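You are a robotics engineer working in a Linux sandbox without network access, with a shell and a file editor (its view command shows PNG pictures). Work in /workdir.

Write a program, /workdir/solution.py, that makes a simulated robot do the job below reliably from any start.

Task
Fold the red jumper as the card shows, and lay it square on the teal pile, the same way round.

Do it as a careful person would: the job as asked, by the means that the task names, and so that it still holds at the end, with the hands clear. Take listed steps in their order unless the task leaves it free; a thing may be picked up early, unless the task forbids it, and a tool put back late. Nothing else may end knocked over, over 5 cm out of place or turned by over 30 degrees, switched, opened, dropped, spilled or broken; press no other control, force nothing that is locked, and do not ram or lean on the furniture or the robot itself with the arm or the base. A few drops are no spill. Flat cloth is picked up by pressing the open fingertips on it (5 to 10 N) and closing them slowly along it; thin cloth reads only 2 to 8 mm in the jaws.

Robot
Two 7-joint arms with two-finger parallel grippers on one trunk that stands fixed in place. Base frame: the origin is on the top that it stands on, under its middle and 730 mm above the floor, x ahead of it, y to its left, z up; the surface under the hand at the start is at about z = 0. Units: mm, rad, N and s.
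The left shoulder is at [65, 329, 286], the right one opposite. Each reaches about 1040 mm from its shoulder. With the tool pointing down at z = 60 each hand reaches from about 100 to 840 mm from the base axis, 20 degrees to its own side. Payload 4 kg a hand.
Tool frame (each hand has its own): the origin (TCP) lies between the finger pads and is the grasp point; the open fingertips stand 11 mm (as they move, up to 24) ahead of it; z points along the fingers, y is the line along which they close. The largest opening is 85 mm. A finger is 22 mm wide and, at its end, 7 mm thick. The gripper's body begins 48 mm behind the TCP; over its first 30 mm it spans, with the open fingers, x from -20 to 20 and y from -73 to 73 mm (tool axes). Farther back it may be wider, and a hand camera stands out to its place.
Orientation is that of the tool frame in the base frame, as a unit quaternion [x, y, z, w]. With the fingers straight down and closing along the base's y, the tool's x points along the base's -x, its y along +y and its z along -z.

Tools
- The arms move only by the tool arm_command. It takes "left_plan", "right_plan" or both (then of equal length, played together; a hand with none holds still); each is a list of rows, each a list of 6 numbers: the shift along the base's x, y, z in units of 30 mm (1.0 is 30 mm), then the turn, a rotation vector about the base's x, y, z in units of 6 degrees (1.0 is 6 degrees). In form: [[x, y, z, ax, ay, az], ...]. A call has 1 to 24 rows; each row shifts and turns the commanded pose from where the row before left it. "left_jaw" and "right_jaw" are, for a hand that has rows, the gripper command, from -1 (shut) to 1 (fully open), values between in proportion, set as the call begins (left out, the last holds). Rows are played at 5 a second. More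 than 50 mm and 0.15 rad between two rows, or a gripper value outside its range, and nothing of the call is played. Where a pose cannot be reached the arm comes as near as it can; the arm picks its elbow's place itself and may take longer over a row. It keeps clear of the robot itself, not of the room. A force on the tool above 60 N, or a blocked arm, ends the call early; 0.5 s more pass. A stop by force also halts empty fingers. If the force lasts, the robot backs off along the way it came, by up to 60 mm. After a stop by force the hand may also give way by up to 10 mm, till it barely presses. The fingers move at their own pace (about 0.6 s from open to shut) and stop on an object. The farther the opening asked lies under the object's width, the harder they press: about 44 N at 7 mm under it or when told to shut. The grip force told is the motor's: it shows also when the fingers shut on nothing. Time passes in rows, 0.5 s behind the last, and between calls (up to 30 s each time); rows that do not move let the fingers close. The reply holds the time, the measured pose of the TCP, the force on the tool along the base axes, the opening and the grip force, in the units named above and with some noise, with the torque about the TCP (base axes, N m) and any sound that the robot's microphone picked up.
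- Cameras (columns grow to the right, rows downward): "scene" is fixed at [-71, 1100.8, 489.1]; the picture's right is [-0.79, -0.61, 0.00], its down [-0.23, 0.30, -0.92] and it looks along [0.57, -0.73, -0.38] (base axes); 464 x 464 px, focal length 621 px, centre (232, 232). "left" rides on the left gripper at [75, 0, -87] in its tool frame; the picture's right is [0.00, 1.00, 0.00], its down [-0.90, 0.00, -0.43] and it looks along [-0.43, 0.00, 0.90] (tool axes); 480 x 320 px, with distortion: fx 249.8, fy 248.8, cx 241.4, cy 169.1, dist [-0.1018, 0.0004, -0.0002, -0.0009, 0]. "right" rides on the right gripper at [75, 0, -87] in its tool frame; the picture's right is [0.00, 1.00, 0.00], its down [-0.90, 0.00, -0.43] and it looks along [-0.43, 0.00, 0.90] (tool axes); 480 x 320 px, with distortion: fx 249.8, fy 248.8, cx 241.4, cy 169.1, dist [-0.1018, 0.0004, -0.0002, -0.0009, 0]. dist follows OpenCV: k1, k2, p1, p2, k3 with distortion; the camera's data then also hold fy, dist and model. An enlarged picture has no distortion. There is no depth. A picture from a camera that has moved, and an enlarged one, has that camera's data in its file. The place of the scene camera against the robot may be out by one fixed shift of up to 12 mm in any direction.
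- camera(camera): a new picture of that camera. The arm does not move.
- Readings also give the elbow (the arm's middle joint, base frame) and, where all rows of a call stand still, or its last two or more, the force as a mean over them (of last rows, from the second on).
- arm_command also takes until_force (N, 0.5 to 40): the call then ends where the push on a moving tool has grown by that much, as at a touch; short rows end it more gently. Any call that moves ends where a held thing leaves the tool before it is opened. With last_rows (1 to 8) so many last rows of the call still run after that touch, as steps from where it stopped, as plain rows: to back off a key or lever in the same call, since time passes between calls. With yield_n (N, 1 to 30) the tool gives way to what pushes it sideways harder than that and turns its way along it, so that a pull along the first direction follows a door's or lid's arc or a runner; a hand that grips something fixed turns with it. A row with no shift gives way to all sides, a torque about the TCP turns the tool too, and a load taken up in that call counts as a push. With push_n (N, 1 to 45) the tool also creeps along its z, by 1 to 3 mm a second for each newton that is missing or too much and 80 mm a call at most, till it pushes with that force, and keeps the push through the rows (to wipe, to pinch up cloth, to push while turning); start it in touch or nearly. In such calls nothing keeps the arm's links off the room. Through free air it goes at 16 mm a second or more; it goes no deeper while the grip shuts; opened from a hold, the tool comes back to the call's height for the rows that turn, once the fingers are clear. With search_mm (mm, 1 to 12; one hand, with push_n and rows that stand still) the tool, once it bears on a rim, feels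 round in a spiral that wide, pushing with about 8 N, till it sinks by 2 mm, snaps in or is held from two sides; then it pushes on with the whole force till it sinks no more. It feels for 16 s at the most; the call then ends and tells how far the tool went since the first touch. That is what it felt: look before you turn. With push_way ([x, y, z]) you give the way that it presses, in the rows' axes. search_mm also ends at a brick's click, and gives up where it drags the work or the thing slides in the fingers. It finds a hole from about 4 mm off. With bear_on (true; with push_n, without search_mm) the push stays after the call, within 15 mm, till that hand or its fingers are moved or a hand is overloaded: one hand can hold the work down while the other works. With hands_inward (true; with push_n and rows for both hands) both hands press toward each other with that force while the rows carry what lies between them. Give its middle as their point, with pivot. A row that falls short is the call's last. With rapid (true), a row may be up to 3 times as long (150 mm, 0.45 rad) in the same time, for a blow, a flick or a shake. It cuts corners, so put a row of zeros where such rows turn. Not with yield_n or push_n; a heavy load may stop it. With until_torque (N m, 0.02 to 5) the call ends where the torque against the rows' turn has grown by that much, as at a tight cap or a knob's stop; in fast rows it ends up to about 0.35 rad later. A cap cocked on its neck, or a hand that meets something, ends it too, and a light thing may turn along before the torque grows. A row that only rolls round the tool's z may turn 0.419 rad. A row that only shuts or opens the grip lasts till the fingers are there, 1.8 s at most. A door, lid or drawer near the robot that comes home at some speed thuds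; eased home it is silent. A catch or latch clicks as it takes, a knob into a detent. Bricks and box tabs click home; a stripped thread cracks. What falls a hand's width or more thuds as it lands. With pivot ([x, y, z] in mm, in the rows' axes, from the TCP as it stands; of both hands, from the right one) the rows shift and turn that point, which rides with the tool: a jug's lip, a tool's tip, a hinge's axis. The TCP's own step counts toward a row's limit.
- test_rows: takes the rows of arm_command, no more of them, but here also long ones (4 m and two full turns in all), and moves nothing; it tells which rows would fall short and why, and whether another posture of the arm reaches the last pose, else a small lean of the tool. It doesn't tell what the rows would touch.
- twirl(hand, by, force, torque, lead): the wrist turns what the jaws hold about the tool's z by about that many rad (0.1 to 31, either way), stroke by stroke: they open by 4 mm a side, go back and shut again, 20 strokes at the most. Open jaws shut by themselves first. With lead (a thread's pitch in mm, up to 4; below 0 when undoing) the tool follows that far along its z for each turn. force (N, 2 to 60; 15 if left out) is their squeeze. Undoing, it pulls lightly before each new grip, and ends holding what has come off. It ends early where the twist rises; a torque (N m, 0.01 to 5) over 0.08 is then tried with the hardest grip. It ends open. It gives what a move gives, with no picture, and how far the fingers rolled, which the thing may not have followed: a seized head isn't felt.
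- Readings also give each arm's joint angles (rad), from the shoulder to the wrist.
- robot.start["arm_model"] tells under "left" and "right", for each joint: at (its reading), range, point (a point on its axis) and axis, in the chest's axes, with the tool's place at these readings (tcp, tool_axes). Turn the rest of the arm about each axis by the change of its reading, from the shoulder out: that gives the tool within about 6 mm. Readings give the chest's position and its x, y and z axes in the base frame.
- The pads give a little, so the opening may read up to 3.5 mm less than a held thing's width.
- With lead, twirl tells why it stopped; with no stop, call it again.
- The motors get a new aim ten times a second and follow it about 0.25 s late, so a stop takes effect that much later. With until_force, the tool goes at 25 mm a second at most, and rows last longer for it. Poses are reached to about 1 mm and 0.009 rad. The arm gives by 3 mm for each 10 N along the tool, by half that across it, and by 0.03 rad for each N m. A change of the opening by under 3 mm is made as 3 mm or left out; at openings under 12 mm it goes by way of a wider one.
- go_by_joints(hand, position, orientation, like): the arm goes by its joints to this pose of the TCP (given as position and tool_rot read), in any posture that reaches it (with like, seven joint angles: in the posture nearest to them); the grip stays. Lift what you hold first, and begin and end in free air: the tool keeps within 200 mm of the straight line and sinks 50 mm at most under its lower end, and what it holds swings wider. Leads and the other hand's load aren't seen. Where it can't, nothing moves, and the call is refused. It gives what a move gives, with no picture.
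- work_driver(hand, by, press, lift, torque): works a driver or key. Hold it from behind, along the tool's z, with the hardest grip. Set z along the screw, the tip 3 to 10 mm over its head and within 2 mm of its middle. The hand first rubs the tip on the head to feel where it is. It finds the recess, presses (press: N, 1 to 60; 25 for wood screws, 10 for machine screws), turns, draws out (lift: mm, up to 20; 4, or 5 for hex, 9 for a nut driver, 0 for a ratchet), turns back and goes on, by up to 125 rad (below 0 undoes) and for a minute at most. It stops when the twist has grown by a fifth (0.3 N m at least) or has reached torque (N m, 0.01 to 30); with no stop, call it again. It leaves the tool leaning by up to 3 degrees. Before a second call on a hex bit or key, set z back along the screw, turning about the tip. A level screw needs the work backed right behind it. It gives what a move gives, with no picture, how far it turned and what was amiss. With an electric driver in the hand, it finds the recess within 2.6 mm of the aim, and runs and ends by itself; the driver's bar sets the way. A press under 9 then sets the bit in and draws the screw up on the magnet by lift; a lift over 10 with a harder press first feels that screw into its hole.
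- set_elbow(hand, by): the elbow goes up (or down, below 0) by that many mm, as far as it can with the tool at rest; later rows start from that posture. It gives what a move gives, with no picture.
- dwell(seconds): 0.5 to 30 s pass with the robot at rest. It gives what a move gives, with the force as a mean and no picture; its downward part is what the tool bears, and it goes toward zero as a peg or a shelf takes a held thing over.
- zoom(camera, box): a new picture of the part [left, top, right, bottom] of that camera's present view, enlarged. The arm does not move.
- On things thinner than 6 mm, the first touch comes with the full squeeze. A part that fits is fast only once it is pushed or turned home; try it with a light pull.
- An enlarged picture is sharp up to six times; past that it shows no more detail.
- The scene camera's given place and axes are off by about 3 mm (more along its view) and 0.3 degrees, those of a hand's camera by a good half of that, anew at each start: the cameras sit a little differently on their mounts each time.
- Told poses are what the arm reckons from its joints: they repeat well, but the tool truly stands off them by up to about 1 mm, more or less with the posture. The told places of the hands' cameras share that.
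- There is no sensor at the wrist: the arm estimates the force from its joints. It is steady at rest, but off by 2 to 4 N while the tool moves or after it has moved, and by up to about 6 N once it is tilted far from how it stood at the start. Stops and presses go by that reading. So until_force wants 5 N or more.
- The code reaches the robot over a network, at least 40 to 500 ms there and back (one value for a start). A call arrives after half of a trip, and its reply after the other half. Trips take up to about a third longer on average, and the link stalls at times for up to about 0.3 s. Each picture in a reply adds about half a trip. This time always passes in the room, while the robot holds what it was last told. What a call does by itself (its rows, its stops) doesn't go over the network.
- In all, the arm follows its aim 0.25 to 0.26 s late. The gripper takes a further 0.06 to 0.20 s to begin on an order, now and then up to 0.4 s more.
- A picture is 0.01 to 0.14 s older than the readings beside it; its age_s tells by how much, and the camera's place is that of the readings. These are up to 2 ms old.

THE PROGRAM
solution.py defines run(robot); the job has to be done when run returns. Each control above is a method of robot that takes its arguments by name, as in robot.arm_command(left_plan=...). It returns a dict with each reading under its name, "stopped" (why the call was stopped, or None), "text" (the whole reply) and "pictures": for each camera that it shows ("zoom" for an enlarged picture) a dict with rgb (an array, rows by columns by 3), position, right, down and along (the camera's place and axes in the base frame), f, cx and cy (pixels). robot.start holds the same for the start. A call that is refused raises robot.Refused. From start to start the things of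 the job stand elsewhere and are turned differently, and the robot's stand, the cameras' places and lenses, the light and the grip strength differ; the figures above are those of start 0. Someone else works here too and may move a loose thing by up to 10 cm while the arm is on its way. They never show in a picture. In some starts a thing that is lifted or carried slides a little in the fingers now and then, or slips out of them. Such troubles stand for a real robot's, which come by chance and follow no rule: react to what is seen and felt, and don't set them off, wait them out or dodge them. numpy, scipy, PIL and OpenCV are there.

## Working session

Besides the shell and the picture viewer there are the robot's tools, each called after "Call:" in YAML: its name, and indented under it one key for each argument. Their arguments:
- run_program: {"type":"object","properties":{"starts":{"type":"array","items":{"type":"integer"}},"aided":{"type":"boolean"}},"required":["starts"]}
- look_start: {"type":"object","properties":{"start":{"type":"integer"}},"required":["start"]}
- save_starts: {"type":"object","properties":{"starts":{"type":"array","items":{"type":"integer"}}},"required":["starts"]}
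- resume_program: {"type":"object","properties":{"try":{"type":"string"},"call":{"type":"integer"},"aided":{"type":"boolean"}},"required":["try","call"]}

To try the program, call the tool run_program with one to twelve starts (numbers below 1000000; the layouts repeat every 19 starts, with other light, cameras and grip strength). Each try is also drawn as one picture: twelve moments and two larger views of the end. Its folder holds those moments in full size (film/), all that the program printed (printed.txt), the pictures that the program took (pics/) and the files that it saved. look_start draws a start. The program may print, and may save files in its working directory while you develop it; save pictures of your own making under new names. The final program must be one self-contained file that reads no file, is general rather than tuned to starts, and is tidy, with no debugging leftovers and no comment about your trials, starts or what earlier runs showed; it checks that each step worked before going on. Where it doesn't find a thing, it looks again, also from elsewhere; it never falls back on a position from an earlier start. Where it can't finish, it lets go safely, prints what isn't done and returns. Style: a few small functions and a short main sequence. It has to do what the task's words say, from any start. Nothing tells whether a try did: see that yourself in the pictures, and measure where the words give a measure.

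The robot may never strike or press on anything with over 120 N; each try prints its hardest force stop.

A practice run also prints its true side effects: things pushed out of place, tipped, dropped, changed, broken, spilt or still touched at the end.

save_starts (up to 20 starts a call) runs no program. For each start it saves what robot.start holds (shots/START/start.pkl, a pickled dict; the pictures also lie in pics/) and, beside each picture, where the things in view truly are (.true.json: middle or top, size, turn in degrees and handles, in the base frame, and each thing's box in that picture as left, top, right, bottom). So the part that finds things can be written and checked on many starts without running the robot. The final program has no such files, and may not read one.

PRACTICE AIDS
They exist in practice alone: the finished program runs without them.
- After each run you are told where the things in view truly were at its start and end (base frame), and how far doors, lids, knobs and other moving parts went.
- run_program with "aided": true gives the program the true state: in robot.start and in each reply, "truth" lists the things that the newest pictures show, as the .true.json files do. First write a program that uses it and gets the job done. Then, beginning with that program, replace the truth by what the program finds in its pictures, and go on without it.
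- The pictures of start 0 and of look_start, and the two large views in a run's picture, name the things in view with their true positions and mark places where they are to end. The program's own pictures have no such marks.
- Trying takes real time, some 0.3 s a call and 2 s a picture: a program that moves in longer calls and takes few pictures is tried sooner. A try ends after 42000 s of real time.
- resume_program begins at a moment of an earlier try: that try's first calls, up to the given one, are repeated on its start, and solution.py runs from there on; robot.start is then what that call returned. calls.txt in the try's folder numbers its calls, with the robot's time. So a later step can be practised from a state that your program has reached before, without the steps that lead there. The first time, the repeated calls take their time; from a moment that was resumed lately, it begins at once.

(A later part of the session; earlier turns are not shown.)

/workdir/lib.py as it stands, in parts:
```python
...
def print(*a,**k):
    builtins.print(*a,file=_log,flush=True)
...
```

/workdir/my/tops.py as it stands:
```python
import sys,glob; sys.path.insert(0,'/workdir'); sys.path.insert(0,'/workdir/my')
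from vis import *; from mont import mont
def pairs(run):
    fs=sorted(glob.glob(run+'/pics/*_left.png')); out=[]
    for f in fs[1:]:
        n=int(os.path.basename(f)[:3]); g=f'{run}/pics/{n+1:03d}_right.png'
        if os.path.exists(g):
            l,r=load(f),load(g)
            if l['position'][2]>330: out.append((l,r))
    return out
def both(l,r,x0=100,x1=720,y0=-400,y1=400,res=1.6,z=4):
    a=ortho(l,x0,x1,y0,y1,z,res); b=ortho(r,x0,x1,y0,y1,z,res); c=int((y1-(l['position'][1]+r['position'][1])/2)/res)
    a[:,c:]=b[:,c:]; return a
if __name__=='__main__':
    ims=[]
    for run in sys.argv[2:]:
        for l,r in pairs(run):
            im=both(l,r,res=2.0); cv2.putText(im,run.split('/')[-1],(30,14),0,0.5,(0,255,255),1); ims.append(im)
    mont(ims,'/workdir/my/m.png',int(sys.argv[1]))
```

```bash
cd /workdir; for s in 457 476 465 484 469 492 458 462 464 459 466 463; do echo "== $s L$((s%19))"; grep -E "fault|RESULT|band|TROUBLE|REFUSED|Trouble:|frame" runs/028_start$s/log.txt | grep -v "held thing" | cut -c1-200; done
```

```text
== 457 L1
   TROUBLE arm_command stopped in row 5 (right hand): the arm was blocked (upper arm on something outside); the commanded pose is now the measured one [] [([332.7, 387.3, 349.2], [0.216, -0.098, 0.384
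    lay_out fault -43 220:108/-143 280:123/-155 340:226/-215 ends 186 454
    turn_hem_out fault -43 280:30/-86 340:196/-210 ends 268 626
    frame [269.3  -7. ] 0.6208361196123869 30:111/-110 55:186/-159 100:262/-236 160:362/-303 220:149/-141 280:137/-133 340:128/-123 ends -2 356
    fold_side left fault -20 30:80/-110 55:92/-160 100:187/-237 160:185/-303 220:95/-142 280:83/-134 340:76/-123 ends -1 356
    fold_side right fault -27 30:79/-79 55:91/-87 100:187/-220 160:185/-271 220:99/-80 280:85/-73 340:80/-69 ends -1 362
    lay_sleeve left fault -28 30:79/-78 55:87/-85 100:92/-220 160:98/-271 220:97/-82 280:85/-76 340:82/-72 ends 0 360
    lay_sleeve right fault -43 30:79/-78 55:87/-82 100:93/-84 160:98/-83 220:98/-80 280:86/-75 340:82/-73 ends -1 362
    fold_hem fault -37 30:81/-78 55:88/-82 100:93/-83 160:99/-81 ends -1 187
RESULT u -101 63 v -70 83 box [-101.9  -84.8] [72.3 95.2] neck [60.1 -4.5] z67.0 top 98.0 cz 68.0 pile 332.0 650.0 37
RESULT u -67 92 v -68 91 box [-68.  -82.2] [103.  108.1] neck [98.1 -0.8] z46.0 top 111.0 cz 69.0 pile 332.0 650.0 37
    band 38 -4
RESULT u -74 91 v -69 89 box [-74.5 -80.9] [101.4 105.7] neck [98.1 -0.8] z46.0 top 96.0 cz 66.0 pile 332.0 650.0 37
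== 476 L1
   REFUSED go_by_joints it found no way there; nothing moved
    lay_out fault -37 220:25/-122 280:124/-144 340:126/-176 ends 214 450
    turn_hem_out fault -49 340:82/-112 ends 308 674
    frame [314.1   2.1] 2.0677424515433076 30:101/-115 55:163/-163 100:345/-301 160:143/-148 220:143/-145 280:134/-133 340:124/-124 ends -5 359
    fold_side left fault -29 30:75/-115 55:89/-163 100:280/-301 160:96/-149 220:87/-145 280:77/-134 340:66/-125 ends -4 358
    fold_side right fault -25 30:77/-82 55:90/-88 100:280/-258 160:96/-97 220:87/-85 280:77/-77 340:70/-67 ends -4 364
    lay_sleeve left fault -37 30:75/-83 55:85/-90 100:90/-256 160:91/-101 220:87/-86 280:78/-82 340:70/-71 ends -4 366
    lay_sleeve right fault -39 30:75/-82 55:85/-86 100:89/-88 160:91/-89 220:89/-85 280:79/-81 340:70/-71 ends -4 366
    fold_hem fault -29 30:77/-83 55:88/-87 100:92/-90 160:87/-90 ends -4 193
RESULT u -97 60 v -76 81 box [-97.8 -92.2] [63.6 89.4] neck [ 54.  -23.6] z70.0 top 99.0 cz 69.0 pile 332.0 650.0 37
RESULT u -56 99 v -87 93 box [-56.4 -91.5] [107.6 101.3] neck [ 84.7 -17.9] z54.0 top 101.0 cz 70.0 pile 332.0 650.0 37
    band 58 0
RESULT u -65 96 v -81 91 box [-65.3 -90.8] [103.8  97.7] neck [ 84.7 -17.9] z53.0 top 94.0 cz 67.0 pile 332.0 650.0 37
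== 465 L9
   TROUBLE arm_command stopped in row 4 (right hand): the arm was blocked (upper arm on something outside); the commanded pose is now the measured one [] [([341.0, 417.4, 330.2], [0.164, -0.047, 0.447
    step(arms, frame, points, *hand)
<run_path>.Trouble: a move ended 59 mm short (stopped in row 4 (right hand): the arm was blocked (upper arm on something outside); the commanded pose is now the measured one)
    lay_out fault 64 340:336/-280 ends 288 402
   TROUBLE arm_command stopped in row 6 (right hand): the arm was blocked (upper arm on something outside); the commanded pose is now the measured one [] [([346.3, 426.2, 319.3], [0.045, -0.019, 0.365
    step(arms, frame, points, *hand)
<run_path>.Trouble: a move ended 32 mm short (stopped in row 6 (right hand): the arm was blocked (upper arm on something outside); the commanded pose is now the measured one)
   REFUSED go_by_joints it found no way there; nothing moved
    lay_out fault 52 340:334/-327 ends 304 416
   TROUBLE arm_command stopped in row 6 (right hand): the arm was blocked (upper arm on something outside); the commanded pose is now the measured one [] [([206.7, 399.5, 168.0], [0.091, 0.161, 0.41, 
    step(arms, frame, points, *hand)
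<run_path>.Trouble: a move ended 59 mm short (stopped in row 6 (right hand): the arm was blocked (upper arm on something outside); the commanded pose is now the measured one)
   REFUSED go_by_joints it found no way there; nothing moved
   REFUSED go_by_joints it found no way there; nothing moved
    lay_out fault 42 100:164/-105 160:272/-182 220:336/-309 ends 66 244
    points = repeat(arms, line, None, lay_out, lay_out_fault)
<run_path>.Trouble: the step 'lay out' did not work
== 484 L9
   TROUBLE arm_command stopped in row 4 (right hand): the arm was blocked (upper arm on something outside); the commanded pose is now the measured one [] [([338.1, 419.1, 335.4], [0.122, -0.059, 0.414
    step(arms, frame, points, *hand)
<run_path>.Trouble: a move ended 39 mm short (stopped in row 4 (right hand): the arm was blocked (upper arm on something outside); the commanded pose is now the measured one)
    lay_out fault 69 340:335/-288 ends 292 394
   TROUBLE arm_command stopped in row 4 (right hand): the arm was blocked (upper arm on something outside); the commanded pose is now the measured one [] [([349.9, 424.1, 314.1], [0.028, -0.01, 0.347,
    step(arms, frame, points, *hand)
<run_path>.Trouble: a move ended 49 mm short (stopped in row 4 (right hand): the arm was blocked (upper arm on something outside); the commanded pose is now the measured one)
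    lay_out fault 129 340:334/-297 ends 298 412
   TROUBLE arm_command stopped in row 6 (right hand): the arm was blocked (upper arm on something outside); the commanded pose is now the measured one [] [([344.1, 423.3, 323.1], [0.072, -0.035, 0.387
   TROUBLE arm_command stopped in row 4 (right hand): the arm was blocked (upper arm on something outside); the commanded pose is now the measured one [] [([143.2, 399.0, 233.5], [0.058, -0.021, 0.356
    step(arms, frame, points, *hand)
<run_path>.Trouble: a move ended 149 mm short (stopped in row 4 (right hand): the arm was blocked (upper arm on something outside); the commanded pose is now the measured one)
    lay_out fault 65 100:259/-310 160:246/-179 ends 80 184
    points = repeat(arms, line, None, lay_out, lay_out_fault)
<run_path>.Trouble: the step 'lay out' did not work
== 469 L13
   REFUSED go_by_joints it found no way there; nothing moved
    lay_out fault -41 220:78/0 280:142/-122 340:187/-153 ends 218 466
    turn_hem_out fault -45 280:52/-4 340:178/-144 ends 282 648
    frame [284.8  28.5] 2.4851928619610804 30:103/-101 55:167/-155 100:247/-249 160:334/-298 220:151/-143 280:136/-133 340:128/-123 ends -1 361
    fold_side left fault -20 30:90/-101 55:91/-154 100:240/-248 160:174/-297 220:87/-143 280:81/-134 340:76/-124 ends -1 363
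    fold_side right fault -23 30:90/-85 55:91/-91 100:240/-261 160:175/-288 220:89/-89 280:82/-80 340:78/-72 ends -1 365
    lay_sleeve left fault -38 30:88/-85 55:88/-92 100:82/-261 160:89/-288 220:87/-91 280:82/-82 340:78/-75 ends -1 365
    lay_sleeve right fault -34 30:88/-83 55:88/-88 100:73/-76 160:89/-94 220:87/-91 280:82/-82 340:78/-75 ends -1 365
    fold_hem fault -37 30:89/-84 55:90/-88 100:83/-76 160:89/-94 ends -1 188
RESULT u -97 61 v -86 82 box [-101.5 -102.3] [66.7 84.4] neck [56.4  0.2] z58.0 top 98.0 cz 68.0 pile 325.0 648.0 1
RESULT u -67 85 v -87 86 box [ -69.4 -104.8] [94.9 93.4] neck [87.5  5.6] z53.0 top 102.0 cz 70.0 pile 325.0 648.0 1
    band 40 -4
RESULT u -75 85 v -86 87 box [ -76.8 -102.8] [92.4 89.7] neck [87.5  6.6] z53.0 top 94.0 cz 67.0 pile 325.0 648.0 1
== 492 L17
    lay_out fault -44 220:54/-124 280:129/-140 340:162/-195 ends 214 464
    turn_hem_out fault -47 280:21/15 340:158/-150 ends 286 652
    frame [293.8 -30.4] 2.5483712315613154 30:115/-115 55:180/-163 100:252/-268 160:346/-291 220:149/-144 280:136/-135 340:129/-121 ends -6 357
    fold_side left fault -19 30:69/-115 55:101/-161 100:274/-268 160:86/-292 220:85/-144 280:81/-135 340:77/-121 ends -6 358
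    fold_side right fault -19 30:68/-88 55:99/-93 100:268/-248 160:88/-269 220:85/-88 280:81/-83 340:80/-78 ends -6 362
    lay_sleeve left fault -38 30:69/-89 55:78/-93 100:82/-248 160:92/-269 220:85/-90 280:81/-85 340:80/-81 ends -6 361
    lay_sleeve right fault -38 30:70/-88 55:77/-89 100:82/-88 160:92/-88 220:87/-86 280:83/-84 340:82/-80 ends -6 362
    fold_hem fault -33 30:70/-90 55:76/-91 100:82/-91 160:86/-90 ends -4 188
RESULT u -104 66 v -83 70 box [-104.9  -94.3] [67.  85.2] neck [45.3 -3.8] z58.0 top 99.0 cz 70.0 pile 326.0 689.0 -25
RESULT u -68 78 v -79 85 box [-71.3 -95.9] [84.6 89.4] neck [79.7 10. ] z56.0 top 111.0 cz 72.0 pile 326.0 689.0 -25
    band 30 -12
RESULT u -75 76 v -83 85 box [-76.6 -96.9] [85.4 87.9] neck [79.7 10. ] z56.0 top 99.0 cz 68.0 pile 326.0 689.0 -25
== 458 L2
    lay_out fault -33 160:85/-120 220:143/-138 280:228/-221 340:285/-286 ends 136 442
    turn_hem_out fault -25 280:126/-160 340:253/-269 ends 228 566
    frame [ 206.4 -118.8] -2.439238087365297 30:22/-43 55:87/-103 100:198/-222 160:323/-299 220:153/-330 280:150/-141 340:121/-132 ends 23 364
    fold_side left fault -27 30:-5/-39 55:84/-101 100:143/-222 160:286/-298 220:244/-327 280:118/-144 340:67/-136 ends 27 365
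    fold_side right fault -24 30:-16/-39 55:82/-80 100:143/-150 160:285/-249 220:245/-321 280:120/-93 340:71/-71 ends 31 384
    lay_sleeve left fault 3 30:-15/-39 55:72/-80 100:87/-150 160:95/-250 220:120/-322 280:134/-93 340:89/-74 ends 31 386
    lay_sleeve left fault -76 30:-24/-34 55:54/-75 100:49/-150 160:-5/-251 220:35/-322 280:39/-102 340:38/-76 ends 33 386
    lay_sleeve right fault -36 30:-29/-36 55:52/-51 100:48/-67 160:-7/-55 220:37/-82 280:39/-94 340:60/-76 ends 35 392
    fold_hem fault -34 30:8/-36 55:64/-55 100:78/-69 160:41/-94 220:11/9 ends 22 213
<run_path>.Trouble: the fingers did not catch the cloth
== 462 L6
    lay_out fault -45 220:7/-111 280:139/-126 340:154/-151 ends 220 480
    turn_hem_out fault -51 340:143/-141 ends 288 650
    frame [ 294.3 -197.4] 0.7411011600134648 30:91/-121 55:158/-171 100:248/-266 160:318/-318 220:145/-148 280:136/-135 340:126/-128 ends -7 357
    fold_side left fault -19 30:77/-122 55:93/-171 100:286/-266 160:96/-318 220:83/-149 280:78/-135 340:74/-128 ends -7 359
    fold_side right fault -6 30:77/-83 55:92/-96 100:287/-240 160:96/-285 220:83/-100 280:78/-95 340:76/-89 ends -7 359
    lay_sleeve left fault -40 30:77/-83 55:89/-98 100:77/-241 160:84/-287 220:84/-100 280:78/-97 340:76/-90 ends -7 361
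    lay_sleeve right fault -26 30:77/-83 55:89/-89 100:77/-65 160:84/-99 220:83/-101 280:78/-96 340:78/-90 ends -7 361
    fold_hem fault -33 30:77/-82 55:91/-89 100:80/-93 160:86/-99 ends -7 185
RESULT u -97 74 v -86 84 box [-99. -95.] [75.9 92.5] neck [54.4  5. ] z62.0 top 98.0 cz 69.0 pile 330.0 272.0 24
RESULT u -75 80 v -89 87 box [-76.5 -99.4] [88.3 90.9] neck [80.6 -0. ] z56.0 top 104.0 cz 69.0 pile 330.0 272.0 24
    band 18 1
RESULT u -80 79 v -89 86 box [-81. -97.] [89.3 91.7] neck [80.5  2.2] z56.0 top 94.0 cz 66.0 pile 330.0 272.0 24
== 464 L8
    lay_out fault -42 220:108/-142 280:126/-152 340:234/-222 ends 186 460
    turn_hem_out fault -45 280:67/-118 340:217/-222 ends 252 612
    frame [255.2 -55.3] 0.8409732138631264 30:99/-112 55:174/-161 100:253/-229 160:356/-305 220:146/-141 280:133/-130 340:123/-124 ends -4 356
    fold_side left fault -28 30:73/-112 55:86/-161 100:210/-229 160:90/-305 220:85/-141 280:78/-130 340:68/-124 ends -4 359
    fold_side right fault -19 30:73/-88 55:86/-94 100:208/-221 160:90/-247 220:85/-105 280:80/-99 340:71/-76 ends -4 359
    lay_sleeve left fault -40 30:72/-88 55:80/-93 100:74/-221 160:88/-247 220:85/-109 280:79/-108 340:71/-80 ends -4 361
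    lay_sleeve right fault -23 30:72/-84 55:80/-89 100:75/-74 160:88/-100 220:87/-103 280:82/-103 340:72/-80 ends -4 361
    fold_hem fault -31 30:75/-86 55:82/-91 100:76/-110 160:89/-111 ends -4 190
RESULT u -98 56 v -83 94 box [-101.  -105.5] [59.4 99.7] neck [58.4 16.9] z55.0 top 100.0 cz 69.0 pile 334.0 462.0 -19
RESULT u -68 88 v -84 101 box [ -73.3 -108.5] [ 96.9 104.8] neck [91.8 27.4] z53.0 top 104.0 cz 69.0 pile 334.0 462.0 -19
    band 37 5
RESULT u -73 88 v -84 99 box [ -78.3 -107.9] [ 95.6 103.4] neck [91.8 27.4] z53.0 top 96.0 cz 66.0 pile 334.0 462.0 -19
== 459 L3
    lay_out fault -42 220:158/-101 280:172/-119 340:272/-228 ends 180 462
    turn_hem_out fault -51 280:150/-89 340:269/-218 ends 238 608
    frame [245.5 -18.4] 2.150874357456666 30:111/-109 55:172/-177 100:243/-261 160:311/-331 220:151/-145 280:140/-137 340:127/-126 ends -6 359
    fold_side left fault -20 30:91/-109 55:96/-175 100:178/-259 160:280/-329 220:87/-144 280:80/-135 340:72/-124 ends -6 361
    fold_side right fault -24 30:92/-84 55:96/-89 100:178/-215 160:281/-298 220:87/-82 280:80/-77 340:73/-71 ends -4 365
    lay_sleeve left fault -38 30:86/-84 55:87/-86 100:83/-204 160:86/-299 220:89/-85 280:83/-83 340:78/-79 ends -2 374
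    lay_sleeve right fault -39 30:86/-84 55:87/-86 100:84/-75 160:86/-86 220:89/-85 280:84/-83 340:78/-79 ends 0 374
    fold_hem fault -35 30:86/-85 55:87/-86 100:83/-83 160:87/-85 ends 0 190
RESULT u -103 57 v -74 82 box [-104.6  -84. ] [58.9 83.8] neck [50.2  6.3] z60.0 top 101.0 cz 70.0 pile 324.0 435.0 -12
RESULT u -70 84 v -81 86 box [-74.5 -85.3] [90.  95.3] neck [91.5 -0.3] z53.0 top 98.0 cz 69.0 pile 324.0 435.0 -12
    band 28 -5
RESULT u -77 82 v -76 87 box [-79.7 -81.9] [90.  91.3] neck [90.5 -0.5] z53.0 top 93.0 cz 67.0 pile 324.0 435.0 -12
== 466 L10
    lay_out fault 230 100:-268/-344 160:-62/-342 220:-286/-340 280:-278/-327 340:-257/-338 ends 96 390
    step(arms, frame, points, *hand)
<run_path>.Trouble: the jumper slipped out of the fingers
    points = repeat(arms, line, None, lay_out, lay_out_fault)
    say('   ', step.__name__, *hand, 'fault', round(fault(points, *hand)), widths(points))  # dev
  File "solution.py", line 626, in lay_out_fault
<run_path>.Trouble: the jumper does not lie as it should
== 463 L7
   TROUBLE arm_command None ['left hand out of reach, approached as far as the arm can: row 5 (row 5: joint 4 at its end (1 is at the shoulder); short by 3.0 mm and 0.105 rad)'] [([313.1, 337.5, 41.1]
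   TROUBLE arm_command None ['left hand out of reach, approached as far as the arm can: row 1 (row 1: joint 4 at its end (1 is at the shoulder); short by 3.0 mm and 0.122 rad)'] [([312.9, 337.7, 41.5]
   TROUBLE arm_command None ['left hand out of reach, approached as far as the arm can: row 1 (row 1: joint 4 at its end (1 is at the shoulder); short by 3.0 mm and 0.122 rad)'] [([313.5, 337.8, 41.8]
   TROUBLE arm_command None ['left hand out of reach, approached as far as the arm can: row 1 (row 1: joint 4 at its end (1 is at the shoulder); short by 3.0 mm and 0.122 rad)'] [([314.0, 338.3, 41.9]
   TROUBLE arm_command stopped in row 5 (left hand): the arm was blocked (upper arm on something outside); the commanded pose is now the measured one [] [([323.3, 338.8, 53.1], [-0.197, 0.583, -0.536,
    points = repeat(arms, line, None, lay_out, lay_out_fault)
    points = frame.local(look(arms, frame.origin[1]))
<run_path>.Trouble: a move ended 34 mm short (stopped in row 5 (left hand): the arm was blocked (upper arm on something outside); the commanded pose is now the measured one)
   TROUBLE set_elbow stopped (left hand): the arm was blocked; the commanded pose is now the measured one ['left hand out of reach, approached as far as the arm can: row 1'] [([328.2, 338.0, 59.8], [-
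```

```bash
cd /workdir && cat my/final.py my/looks.py my/ends.py; python3 my/final.py 4 028 "457 476 469 492 462 464 459"
```

```text
"""final.py cols prefix "starts" : end views in the pile's frame (top view + oblique)"""
import sys,glob,re; sys.path.insert(0,'/workdir'); sys.path.insert(0,'/workdir/my')
from tops import *
from stage import runs
def rect(p,o,a,half=135,res=0.8,z=76):
    u=np.array([np.cos(np.radians(a)),np.sin(np.radians(a))]); v=np.array([-u[1],u[0]])
    s=np.arange(half,-half,-res); xy=np.array(o)+s[:,None,None]*u+s[None,:,None]*v
    uv=project(p,np.dstack([xy,np.full(xy.shape[:2],float(z))])).astype(np.float32)
    im=cv2.remap(p['rgb'],uv[...,0],uv[...,1],cv2.INTER_CUBIC)[...,::-1].copy()
    im=(255*(im/255.)**0.65).astype(np.uint8)
    c=half/res; r=92/res; cv2.rectangle(im,(int(c-r),int(c-r)),(int(c+r),int(c+r)),(0,255,255),1); return im
if __name__=='__main__':
    ims=[]; only=sys.argv[3].split()
    for run in runs(sys.argv[2]):
        s=run.split('start')[-1]
        if only and s not in only: continue
        m=re.findall(r'RESULT.* pile (\S+) (\S+) (\S+)',open(run+'/log.txt').read())
        if not m: continue
        x,y,a=map(float,m[-1]); fs=sorted(glob.glob(run+'/pics/*_left.png'))
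        im=rect(load(fs[-2]),(x,y),a); cv2.putText(im,s,(4,14),0,0.5,(255,0,0),1); H=im.shape[0]
        ob=cv2.imread(fs[-1])[:300,70:410]; ob=(255*(ob/255.)**0.65).astype(np.uint8); ob=cv2.resize(ob,(H,H))
        ims.append(np.hstack([im,ob]))
    mont(ims,'/workdir/my/m.png',int(sys.argv[1]))
"""looks.py cols prefix "starts" idx... : top views of look pairs, centred on the look line. env BOX=(x0,x1,dy0,dy1) RES"""
import sys,glob,re; sys.path.insert(0,'/workdir'); sys.path.insert(0,'/workdir/my')
from tops import *
from stage import runs,pairs
if __name__=='__main__':
    ims=[]; box=eval(os.environ.get('BOX','(150,720,-400,400)')); res=float(os.environ.get('RES',1.7)); only=sys.argv[3].split()
    for run in runs(sys.argv[2]):
        s=run.split('start')[-1]
        if only and s not in only: continue
        ps=pairs(run)
        for i in sys.argv[4:]:
            i=int(i)
            if i>=len(ps) or -i>len(ps): continue
            l,r=ps[i]; y=(l['position'][1]+r['position'][1])/2
            im=both(l,r,box[0],box[1],round(y)+box[2],round(y)+box[3],res=res,z=float(os.environ.get('Z',6))); im=(255*(im/255.)**0.7).astype(np.uint8)
            cv2.putText(im,f'{s} #{i}',(30,14),0,0.5,(255,0,0),1); ims.append(im)
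    mont(ims,'/workdir/my/m.png',int(sys.argv[1]))
"""ends.py cols prefix "starts" idx... : left pictures (by index from the end) in the pile's frame"""
import sys,glob,re; sys.path.insert(0,'/workdir'); sys.path.insert(0,'/workdir/my')
from tops import *
from stage import runs
from final import rect
ims=[]; only=sys.argv[3].split()
for i in sys.argv[4:]:
    for run in runs(sys.argv[2]):
        s=run.split('start')[-1]
        if only and s not in only: continue
        m=re.findall(r'RESULT.* pile (\S+) (\S+) (\S+)',open(run+'/log.txt').read())
        if not m: continue
        x,y,a=map(float,m[-1]); fs=sorted(glob.glob(run+'/pics/*_left.png'))
        im=rect(load(fs[int(i)]),(x,y),a,z=70,half=125,res=float(os.environ.get('RES',0.8))); cv2.putText(im,s+' '+i,(4,14),0,0.5,(255,0,0),1); ims.append(im)
mont(ims,'/workdir/my/m.png',int(sys.argv[1]))
```

```bash
cd /workdir && python3 my/ends.py 7 028 "457 476 469 492 462 464 459" -5 -4 -2; ls runs/028_start459/pics | grep left.png | tail -8; python3 -c "
from PIL import Image; print(Image.open('/workdir/my/m.png').size)"
```

```text
119_left.png
136_left.png
141_left.png
154_left.png
163_left.png
168_left.png
177_left.png
179_left.png
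(2191, 939)
```

View /workdir/my/m.png

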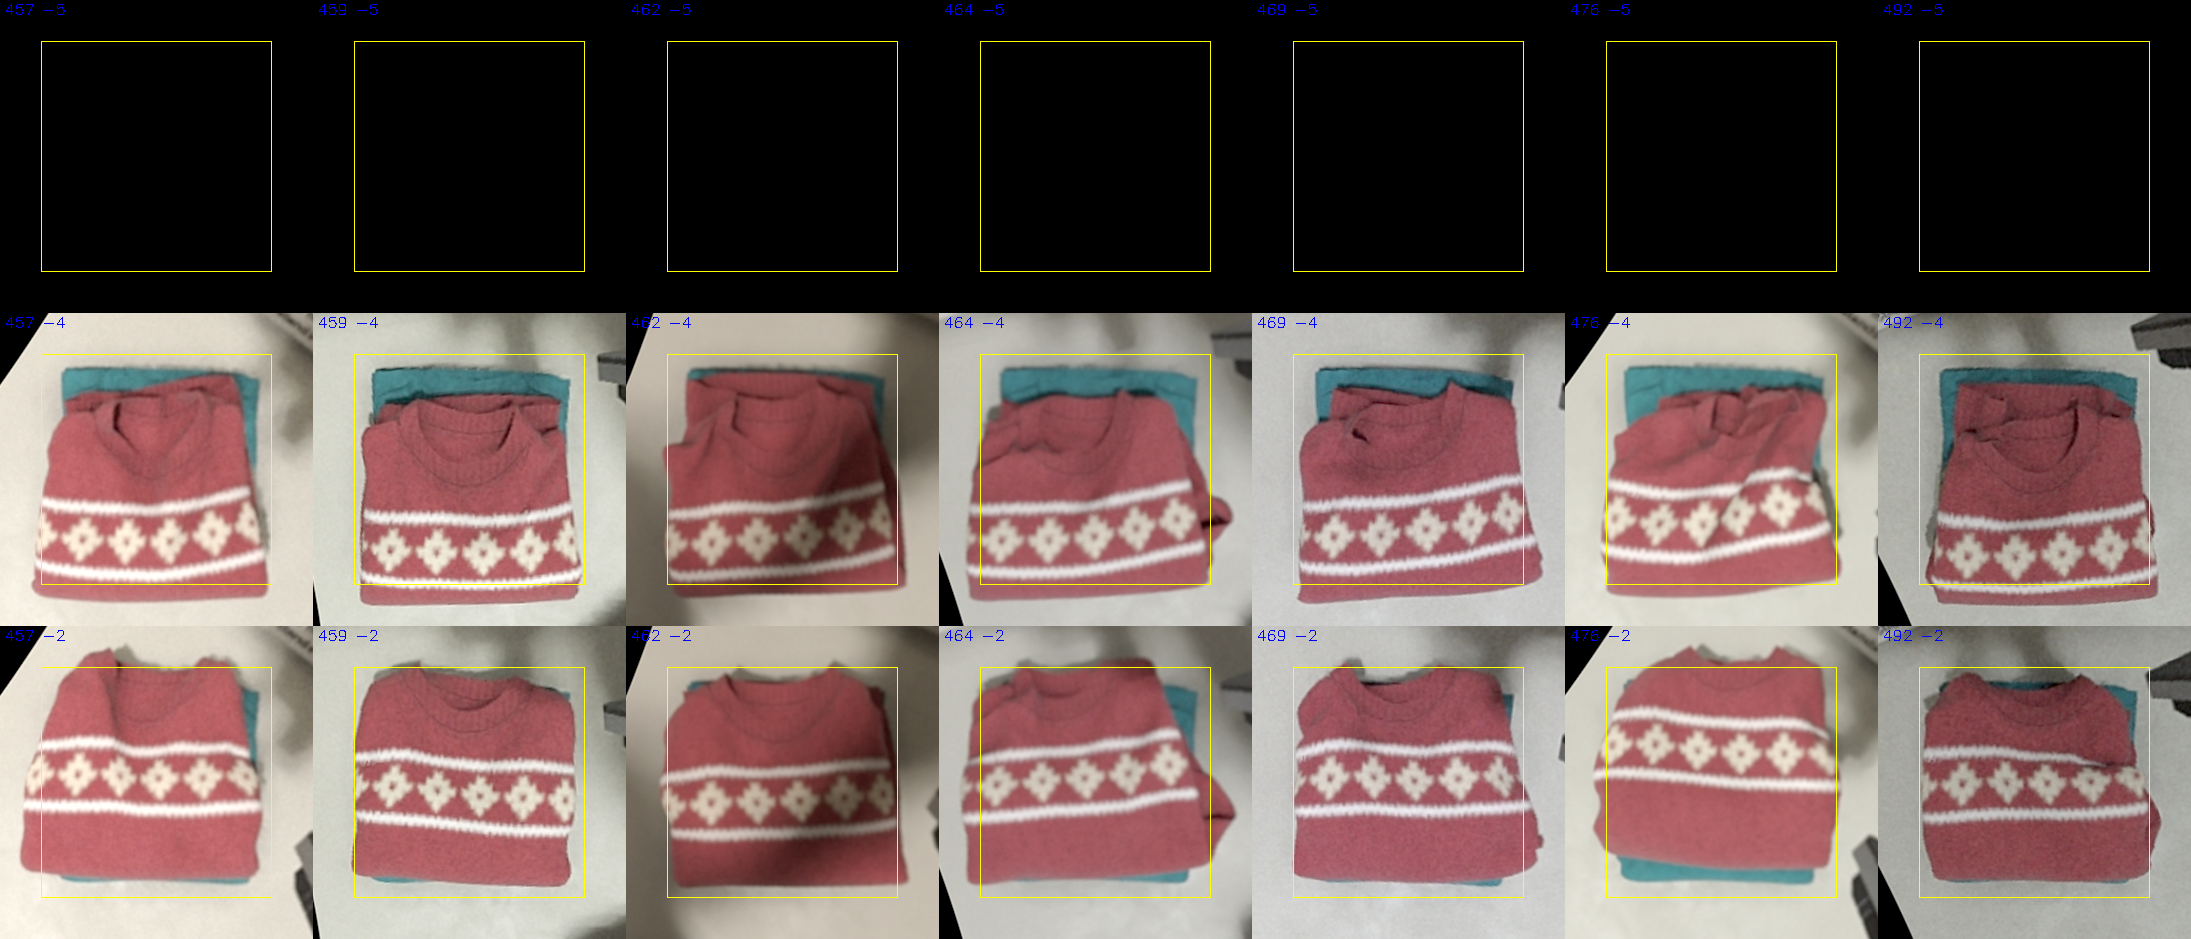

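```bash
cd /workdir && for s in 465 457 476 469; do echo == $s; sed -n 2,14p runs/028_start$s/log.txt | cut -c1-420; done; echo; sed -n 2,14p runs/028_start466/log.txt | cut -c1-300;  echo; sed -n 2,22p runs/028_start463/log.txt | cut -c1-420; echo;  sed -n 2,22p runs/028_start458/log.txt | cut -c1-300
```

```text
== 465
[heap] t=25.0 real=21 l:[467, 394, 179, 90, 0, 0] F[0, 0, 0] w39.6 sw4 r:[466, 174, 180, -87, 0, 0] F[0, 0, 0] w40.3 sw-4
    tips [462.9 350.6] [528.6 192.9] [ 29.3 -12.3]
[down] t=41.3 real=79 l:[473, 354, 4, -97, 0, 0] F[0, 0, 10] w30.0 sw1 r:[539, 198, 3, -45, 0, 0] F[1, 1, 5] w30.5 sw3
[shut] t=43.0 real=183 l:[472, 354, 4, -97, 0, 0] F[-2, -1, 10] w3.6 sw1 r:[538, 198, 4, -44, 0, 1] F[0, -1, 4] w6.5 sw3
    truth centre=[460, 272, 23] own_corners=[[475, 372, 7], [550, 190, 6], [484, 230, 9], [404, 265, 3]] neck=[525, 297, 2] top_z=87 0.19
    elbow right 11 -> -12 [ 340. -208.  642.] drift [-12.]
    elbow right -1 -> -15 [ 330. -245.  664.] drift [3.]
   TROUBLE arm_command stopped in row 4 (right hand): the arm was blocked (upper arm on something outside); the commanded pose is now the measured one [] [([341.0, 417.4, 330.2], [0.164, -0.047, 0.447, 1.827, 0.023, 1.358, -1.007], [44.0, 338.9, 706.0]), ([340.1, -192.6, 328.2], [1.813, -0.093, 1.286, 1.817, 0.094, 1.339, 0.86], [77.8, -360.1, 705.0])]
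Traceback (most recent call last):
  File "solution.py", line 745, in repeat
    step(arms, frame, points, *hand)
    ~~~~^^^^^^^^^^^^^^^^^^^^^^^^^^^^
  File "solution.py", line 610, in lay_out
== 457
[heap] t=26.6 real=22 l:[525, 387, 180, 90, 0, 0] F[0, -1, -1] w40.3 sw4 r:[524, 167, 180, -90, 0, 0] F[0, 0, -1] w40.3 sw-3
    tips [508.9 359. ] [548.9 195.6] [4.3 0. ]
[down] t=44.3 real=87 l:[520, 362, 4, -106, 0, -1] F[0, -1, 8] w30.0 sw2 r:[559, 199, 4, -53, 1, 1] F[0, 0, 3] w30.7 sw3
[shut] t=46.2 real=212 l:[519, 362, 5, -106, 0, 0] F[-2, -1, 7] w3.6 sw2 r:[560, 200, 5, -53, 0, 1] F[1, 0, 5] w5.3 sw4
    truth centre=[495, 283, 23] own_corners=[[526, 380, 6], [569, 190, 10], [511, 237, 9], [439, 285, 3]] neck=[562, 297, 2] top_z=85 0.19
    elbow right 11 -> -12 [ 345. -221.  632.] drift [-16.]
    elbow right -1 -> -12 [ 330. -281.  664.] drift [-15.]
   TROUBLE arm_command stopped in row 5 (right hand): the arm was blocked (upper arm on something outside); the commanded pose is now the measured one [] [([332.7, 387.3, 349.2], [0.216, -0.098, 0.384, 1.808, 0.038, 1.421, -1.36], [24.0, 344.1, 705.1]), ([331.2, -269.6, 347.3], [1.524, -0.253, 1.031, 1.831, 0.234, 1.445, 0.998], [63.8, -431.1, 694.1])]
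[up] t=65.1 real=1076 l:[333, 387, 325, 87, 0, 0] F[-1, -3, -1] w2.9 sw4 r:[331, -270, 323, 88, 0, -1] F[3, 3, 0] w4.1 sw21
    elbow right 21 -> -18 [ 303. -254.  610.] drift [8.]
    elbow right -14 -> -21 [ 382. -257.  407.] drift [-7.]
    elbow right 24 -> -12 [ 430. -258.  346.] drift [-0.]
[drawn] t=87.4 real=1815 l:[430, 366, 11, 70, 0, 0] F[-1, -1, 0] w2.9 sw-6 r:[430, -258, 13, 110, 0, 0] F[0, 1, 0] w3.6 sw-14
== 476
[heap] t=28.2 real=22 l:[520, 387, 180, 90, 0, 0] F[-2, 0, -2] w39.6 sw1 r:[518, 168, 179, -90, 0, 0] F[0, 0, 1] w40.4 sw-5
    tips [509.1 359.9] [553.8 197.8] [12.3  1.4]
[down] t=46.2 real=84 l:[520, 363, 4, -105, 0, 0] F[-2, -1, 10] w30.4 sw2 r:[564, 201, 5, -52, 1, 1] F[0, 0, 5] w30.8 sw5
[shut] t=48.3 real=207 l:[520, 363, 4, -104, 1, 0] F[-2, 0, 9] w3.6 sw2 r:[564, 201, 5, -51, 2, 2] F[0, -1, 6] w4.0 sw4
    truth centre=[495, 283, 23] own_corners=[[524, 380, 8], [575, 186, 10], [511, 237, 9], [438, 286, 3]] neck=[562, 297, 2] top_z=87 0.19
    elbow right 11 -> -12 [ 345. -221.  632.] drift [-16.]
    elbow right -1 -> -21 [ 330. -281.  664.] drift [11.]
[up] t=67.2 real=1137 l:[330, 386, 330, 90, 0, 0] F[-1, -8, -2] w2.9 sw5 r:[328, -280, 329, 90, 0, 0] F[2, 7, 0] w3.1 sw-20
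    elbow right 19 -> -12 [ 430. -258.  346.] drift [0.]
   REFUSED go_by_joints it found no way there; nothing moved
[drawn] t=75.7 real=1449 l:[429, 366, 12, 70, 0, 0] F[-1, -2, 0] w2.9 sw-7 r:[430, -258, 12, 110, -1, 0] F[0, 2, -1] w3.1 sw24
    elbow right 24 -> 12 [ 434. -259.  346.] drift [0.]
    elbow right 18 -> -12 [ 412. -260.  468.] drift [-9.]
== 469
[heap] t=29.9 real=23 l:[494, 432, 180, 90, 0, 0] F[-1, -2, 0] w40.7 sw2 r:[494, 212, 180, -87, 1, 1] F[1, -1, -1] w40.7 sw-2
    tips [472.7 390.1] [559.9 241.1] [22.2 -6.8]
[down] t=49.8 real=83 l:[483, 395, 3, -89, 0, 0] F[0, -2, 11] w30.0 sw2 r:[569, 246, 5, -37, 6, 6] F[1, 0, 4] w29.5 sw2
[shut] t=51.9 real=209 l:[483, 396, 4, -90, 0, 0] F[-1, -3, 10] w4.1 sw2 r:[569, 247, 5, -37, 6, 6] F[0, -1, 4] w6.0 sw2
    truth centre=[482, 312, 23] own_corners=[[485, 413, 6], [583, 244, 4], [512, 273, 9], [428, 298, 3]] neck=[543, 345, 2] top_z=87 0.19
    elbow right 9 -> -12 [ 335. -244.  653.] drift [-8.]
    elbow right 1 -> -12 [ 330. -265.  664.] drift [-7.]
[up] t=72.8 real=1335 l:[330, 403, 330, 90, 0, 0] F[-1, -7, 1] w3.6 sw4 r:[329, -263, 329, 90, 1, 1] F[0, 5, -1] w4.3 sw-20
    elbow right 19 -> -12 [ 430. -242.  346.] drift [-0.]
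   REFUSED go_by_joints it found no way there; nothing moved
[drawn] t=82.4 real=1666 l:[430, 382, 12, 69, 0, 0] F[-1, -3, 1] w3.6 sw-6 r:[430, -242, 13, 111, 0, 0] F[0, 1, 0] w4.1 sw23
    elbow right 23 -> 12 [ 430. -242.  347.] drift [0.]
    elbow right 19 -> -12 [ 412. -242.  466.] drift [-9.]

[heap] t=27.4 real=22 l:[431, 342, 181, 90, 0, 0] F[1, -1, 0] w40.3 sw8 r:[431, 121, 180, -87, 0, 0] F[-1, 1, -1] w39.7 sw-4
    tips [447.6 331.6] [457.4 159.8] [21.9 14.3]
[down] t=44.2 real=84 l:[458, 333, 6, -117, 8, 0] F[1, -1, 4] w30.7 sw2 r:[467, 160, 4, -64, 0, 0] F[-1, -1, 8] w29.9 sw-1
[shut] t=46.2 real=213 l:[458, 333, 5, -117, 9, 0] F[-1, -1, 5] w4.1 sw2 r:[467, 161, 5, -64, 0, 0] F[-1, 1, 7] w4.1 sw-1
    truth centre=[419, 257, 23] own_corners=[[472, 340, 4], [474, 144, 11], [426, 208, 9], [365, 271, 3]] neck=[488, 256, 2] top_z=87 0.19
    elbow right 9 -> -12 [ 283. -204.  621.] drift [-2.]
    elbow right 3 -> -33 [ 263. -277.  664.] drift [28.]
[up] t=70.2 real=1218 l:[262, 390, 332, 90, 0, 0] F[0, -8, -2] w3.2 sw7 r:[261, -276, 330, 90, -1, 0] F[1, 6, -2] w3.5 sw-24
   TROUBLE arm_command stopped in row 5 (left hand): the held thing left the tool; the commanded pose is now the measured one [] [([158.6, 369.1, 336.0], [0.04, -0.136, 0.169, 2.007, 0.087, 1.752, -1.105], [5.1, 337.8, 703.1]), ([158.9, -252.4, 336.3], [-0.635, -0.14, -0.81, 1.96, -0.162, 1.758, 1.7
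    elbow right 16 -> -12 [ 368. -254.  346.] drift [-2.]
[drawn] t=81.2 real=1595 l:[368, 370, 12, 70, 0, 0] F[0, 0, 0] w0.0 sw-1 r:[367, -253, 12, 110, -1, 0] F[-2, 0, 1] w3.2 sw-12
    elbow right 1 -> -12 [289. -98. 683.] drift [2.]
    elbow right 4 -> -27 [283. -72. 712.] drift [18.]

[heap] t=29.1 real=26 l:[374, 211, 181, 90, 0, 0] F[-1, 0, 0] w40.5 sw8 r:[373, -10, 180, -90, 0, 0] F[0, -1, -1] w40.0 sw-2
    tips [353.4 153. ] [431.4  -0.1] [ 18.6 -24.7]
    elbow left 2 -> -12 [361. 159. 383.] drift [2.]
    elbow right 1 -> -15 [441.   3. 383.] drift [0.]
[down] t=51.3 real=91 l:[362, 157, 4, -93, 0, 0] F[0, 2, 14] w31.3 sw-13 r:[441, 6, 3, -40, 0, 0] F[1, 0, 6] w29.9 sw-12
[shut] t=53.0 real=201 l:[362, 157, 4, -93, 0, 0] F[-3, 2, 11] w2.7 sw-13 r:[441, 5, 4, -40, 0, 0] F[-1, -2, 5] w6.8 sw-11
    truth centre=[357, 73, 23] own_corners=[[363, 174, 6], [455, -4, 3], [385, 33, 9], [302, 60, 3]] neck=[419, 104, 2] top_z=87 0.19
    elbow right -11 -> -18 [357. -61. 476.] drift [6.]
    elbow right -11 -> -21 [ 287. -140.  526.] drift [9.]
[up] t=67.1 real=946 l:[214, 358, 330, 90, 0, -1] F[0, -4, -1] w2.4 sw32 r:[215, -310, 330, 90, 0, 0] F[1, 2, -3] w4.4 sw45
    elbow left -10 -> 15 [215. 490. 295.] drift [-6.]
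   TROUBLE arm_command None ['left hand out of reach, approached as far as the arm can: row 5 (row 5: joint 4 at its end (1 is at the shoulder); short by 3.0 mm and 0.105 rad)'] [([313.1, 337.5, 41.1], [-0.335, 0.494, -0.29, 2.527, 0.789, 0.105, -1.92], [245.1, 400.0, 657.0]), ([316.0, -286.0, 41.7], [0.361, 0.485, 0.262, 2.459, -0.534, 0.244, 2.313], [247.0, -264.9, 657.0])]
   TROUBLE arm_command None ['left hand out of reach, approached as far as the arm can: row 1 (row 1: joint 4 at its end (1 is at the shoulder); short by 3.0 mm and 0.122 rad)'] [([312.9, 337.7, 41.5], [-0.374, 0.497, -0.326, 2.529, 0.869, 0.11, -1.991], [242.9, 407.9, 655.9]), ([315.8, -286.0, 41.8], [0.363, 0.485, 0.262, 2.459, -0.534, 0.244, 2.313], [247.0, -264.9, 657.0])]
[drawn] t=82.2 real=1512 l:[315, 336, 18, 70, 4, -4] F[-1, -2, 2] w2.0 sw10 r:[316, -286, 18, 110, 0, 0] F[-2, 1, 1] w4.1 sw-6
   TROUBLE arm_command None ['left hand out of reach, approached as far as the arm can: row 1 (row 1: joint 4 at its end (1 is at the shoulder); short by 3.0 mm and 0.122 rad)'] [([313.5, 337.8, 41.8], [-0.426, 0.508, -0.382, 2.529, 1.011, 0.124, -2.128], [242.1, 419.1, 655.0]), ([316.1, -286.9, 41.8], [0.353, 0.485, 0.257, 2.461, -0.536, 0.243, 2.318], [247.0, -266.9, 657.0])]
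   TROUBLE arm_command None ['left hand out of reach, approached as far as the arm can: row 1 (row 1: joint 4 at its end (1 is at the shoulder); short by 3.0 mm and 0.122 rad)'] [([314.0, 338.3, 41.9], [-0.497, 0.524, -0.463, 2.529, 1.166, 0.152, -2.276], [240.0, 435.0, 652.0]), ([316.1, -286.9, 41.8], [0.353, 0.485, 0.257, 2.461, -0.536, 0.243, 2.318], [247.0, -266.9, 657.0])]
   TROUBLE arm_command stopped in row 5 (left hand): the arm was blocked (upper arm on something outside); the commanded pose is now the measured one [] [([323.3, 338.8, 53.1], [-0.197, 0.583, -0.536, 2.32, 0.848, 0.658, -2.292], [283.0, 381.0, 639.0]), ([316.0, -287.0, 44.5], [0.365, 0.475, 0.271, 2.459, -0.527, 0.255, 2.309], [243.0, -265.9, 658.9])]
Traceback (most recent call last):
  File "solution.py", line 877, in run
    fold_jumper(arms)
    ~~~~~~~~~~~^^^^^^

[heap] t=35.8 real=30 l:[407, 95, 180, 90, 0, 0] F[-1, -1, 0] w39.6 sw2 r:[407, -126, 181, -90, 0, 0] F[-1, 1, 0] w40.3 sw1
    tips [396.6  45.5] [ 443.5 -119.3] [ 13.5 -21.1]
[down] t=54.8 real=112 l:[408, 48, 4, -104, 0, -1] F[-2, 0, 8] w30.0 sw3 r:[454, -116, 3, -51, 0, 0] F[-1, 2, 9] w30.0 sw1
[shut] t=56.2 real=204 l:[408, 48, 5, -104, 1, 0] F[-2, 0, 9] w2.6 sw3 r:[454, -116, 3, -51, 0, 0] F[-1, 1, 9] w6.3 sw0
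    truth centre=[385, -32, 23] own_corners=[[413, 66, 7], [466, -126, 5], [405, -77, 9], [329, -32, 3]] neck=[453, -14, 1] top_z=87 0.19
[up] t=63.8 real=601 l:[312, 233, 329, 90, 0, 0] F[0, -2, -1] w2.3 sw7 r:[311, -437, 329, 90, 0, 0] F[0, 3, 0] w5.3 sw2
[drawn] t=70.1 real=883 l:[416, 210, 11, 70, 0, 0] F[-1, -1, 1] w2.3 sw-13 r:[416, -414, 11, 110, 0, 0] F[0, 0, 0] w5.0 sw3
[look] t=87.1 real=980 l:[331, -7, 379, 87, 0, 6] F[-1, -1, 1] w39.6 sw5 r:[330, -266, 380, -90, 0, -6] F[0, 1, 1] w40.3 sw0
    truth centre=[295, -128, 6] own_corners=[[390, 204, 16], [427, -410, 8], [241, -290, 1], [254, 25, 1]] neck=[216, -137, 2] top_z=29 0.62
    lay_out fault -33 160:85/-120 220:143/-138 280:228/-221 340:285/-286 ends 136 442
    hem [189.3 -40. ] [ 161.3 -236. ] 332.7
[down] t=101.7 real=1003 l:[175, -42, 7, -90, -6, -14] F[0, 0, 8] w34.6 sw20 r:[144, -236, 8, -88, 10, -29] F[2, 0, 3] w33.7 sw-25
[shut] t=103.2 real=1043 l:[189, -41, 7, -91, -7, -14] F[-3, -1, 11] w4.3 sw23 r:[162, -236, 6, -89, 10, -28] F[2, 1, 4] w3.6 sw-25
[flipped] t=108.6 real=1219 l:[525, -37, 10, -90, -10, 0] F[-1, 0, 3] w4.3 sw40 r:[523, -240, 8, -90, -10, 0] F[-2, 0, 3] w3.6 sw-29
[look] t=133.2 real=1360 l:[330, -7, 380, 87, 0, 6] F[0, -1, -1] w39.6 sw2 r:[330, -267, 379, -90, 0, -6] F[0, 2, -1] w40.3 sw0
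    truth centre=[400, -121, 5] own_corners=[[395, 206, 16], [429, -411, 8], [270, -264, 1], [296, 30, 1]] neck=[235, -106, 2] top_z=25 0.85
    turn_hem_out fault -25 280:126/-160 340:253/-269 ends 228 566
    frame [ 206.4 -118.8] -2.439238087365297 30:22/-43 55:87/-103 100:198/-222 160:323/-299 220:153/-330 280:150/-141 340:121/-132 ends 23 364
[down] t=142.9 real=1380 l:[549, -19, 2, -2, 0, -6] F[-1, -1, 5] w36.0 sw20 r:[331, -449, 220, -45, 0, 0] F[2, 1, 0] w40.3 sw0
[shut] t=144.2 real=1416 l:[549, -37, 4, -3, 0, -6] F[-1, 1, 6] w4.3 sw20 r:[331, -449, 220, -45, 0, 0] F[2, 1, 0] w40.3 sw0
[laid] t=146.4 real=1478 l:[546, -74, 12, -2, 2, 24] F[-2, 0, 2] w4.0 sw10 r:[331, -450, 220, -45, 0, 0] F[2, 1, 0] w40.3 sw0
```

```bash
cd /workdir && BOX="(50,720,-420,420)" RES=1.9 python3 my/looks.py 5 028 "457 458 459 462 466 476" 0 1 && python3 -c "
from PIL import Image; print(Image.open('/workdir/my/m.png').size)"
```

```text
(2215, 1059)
```

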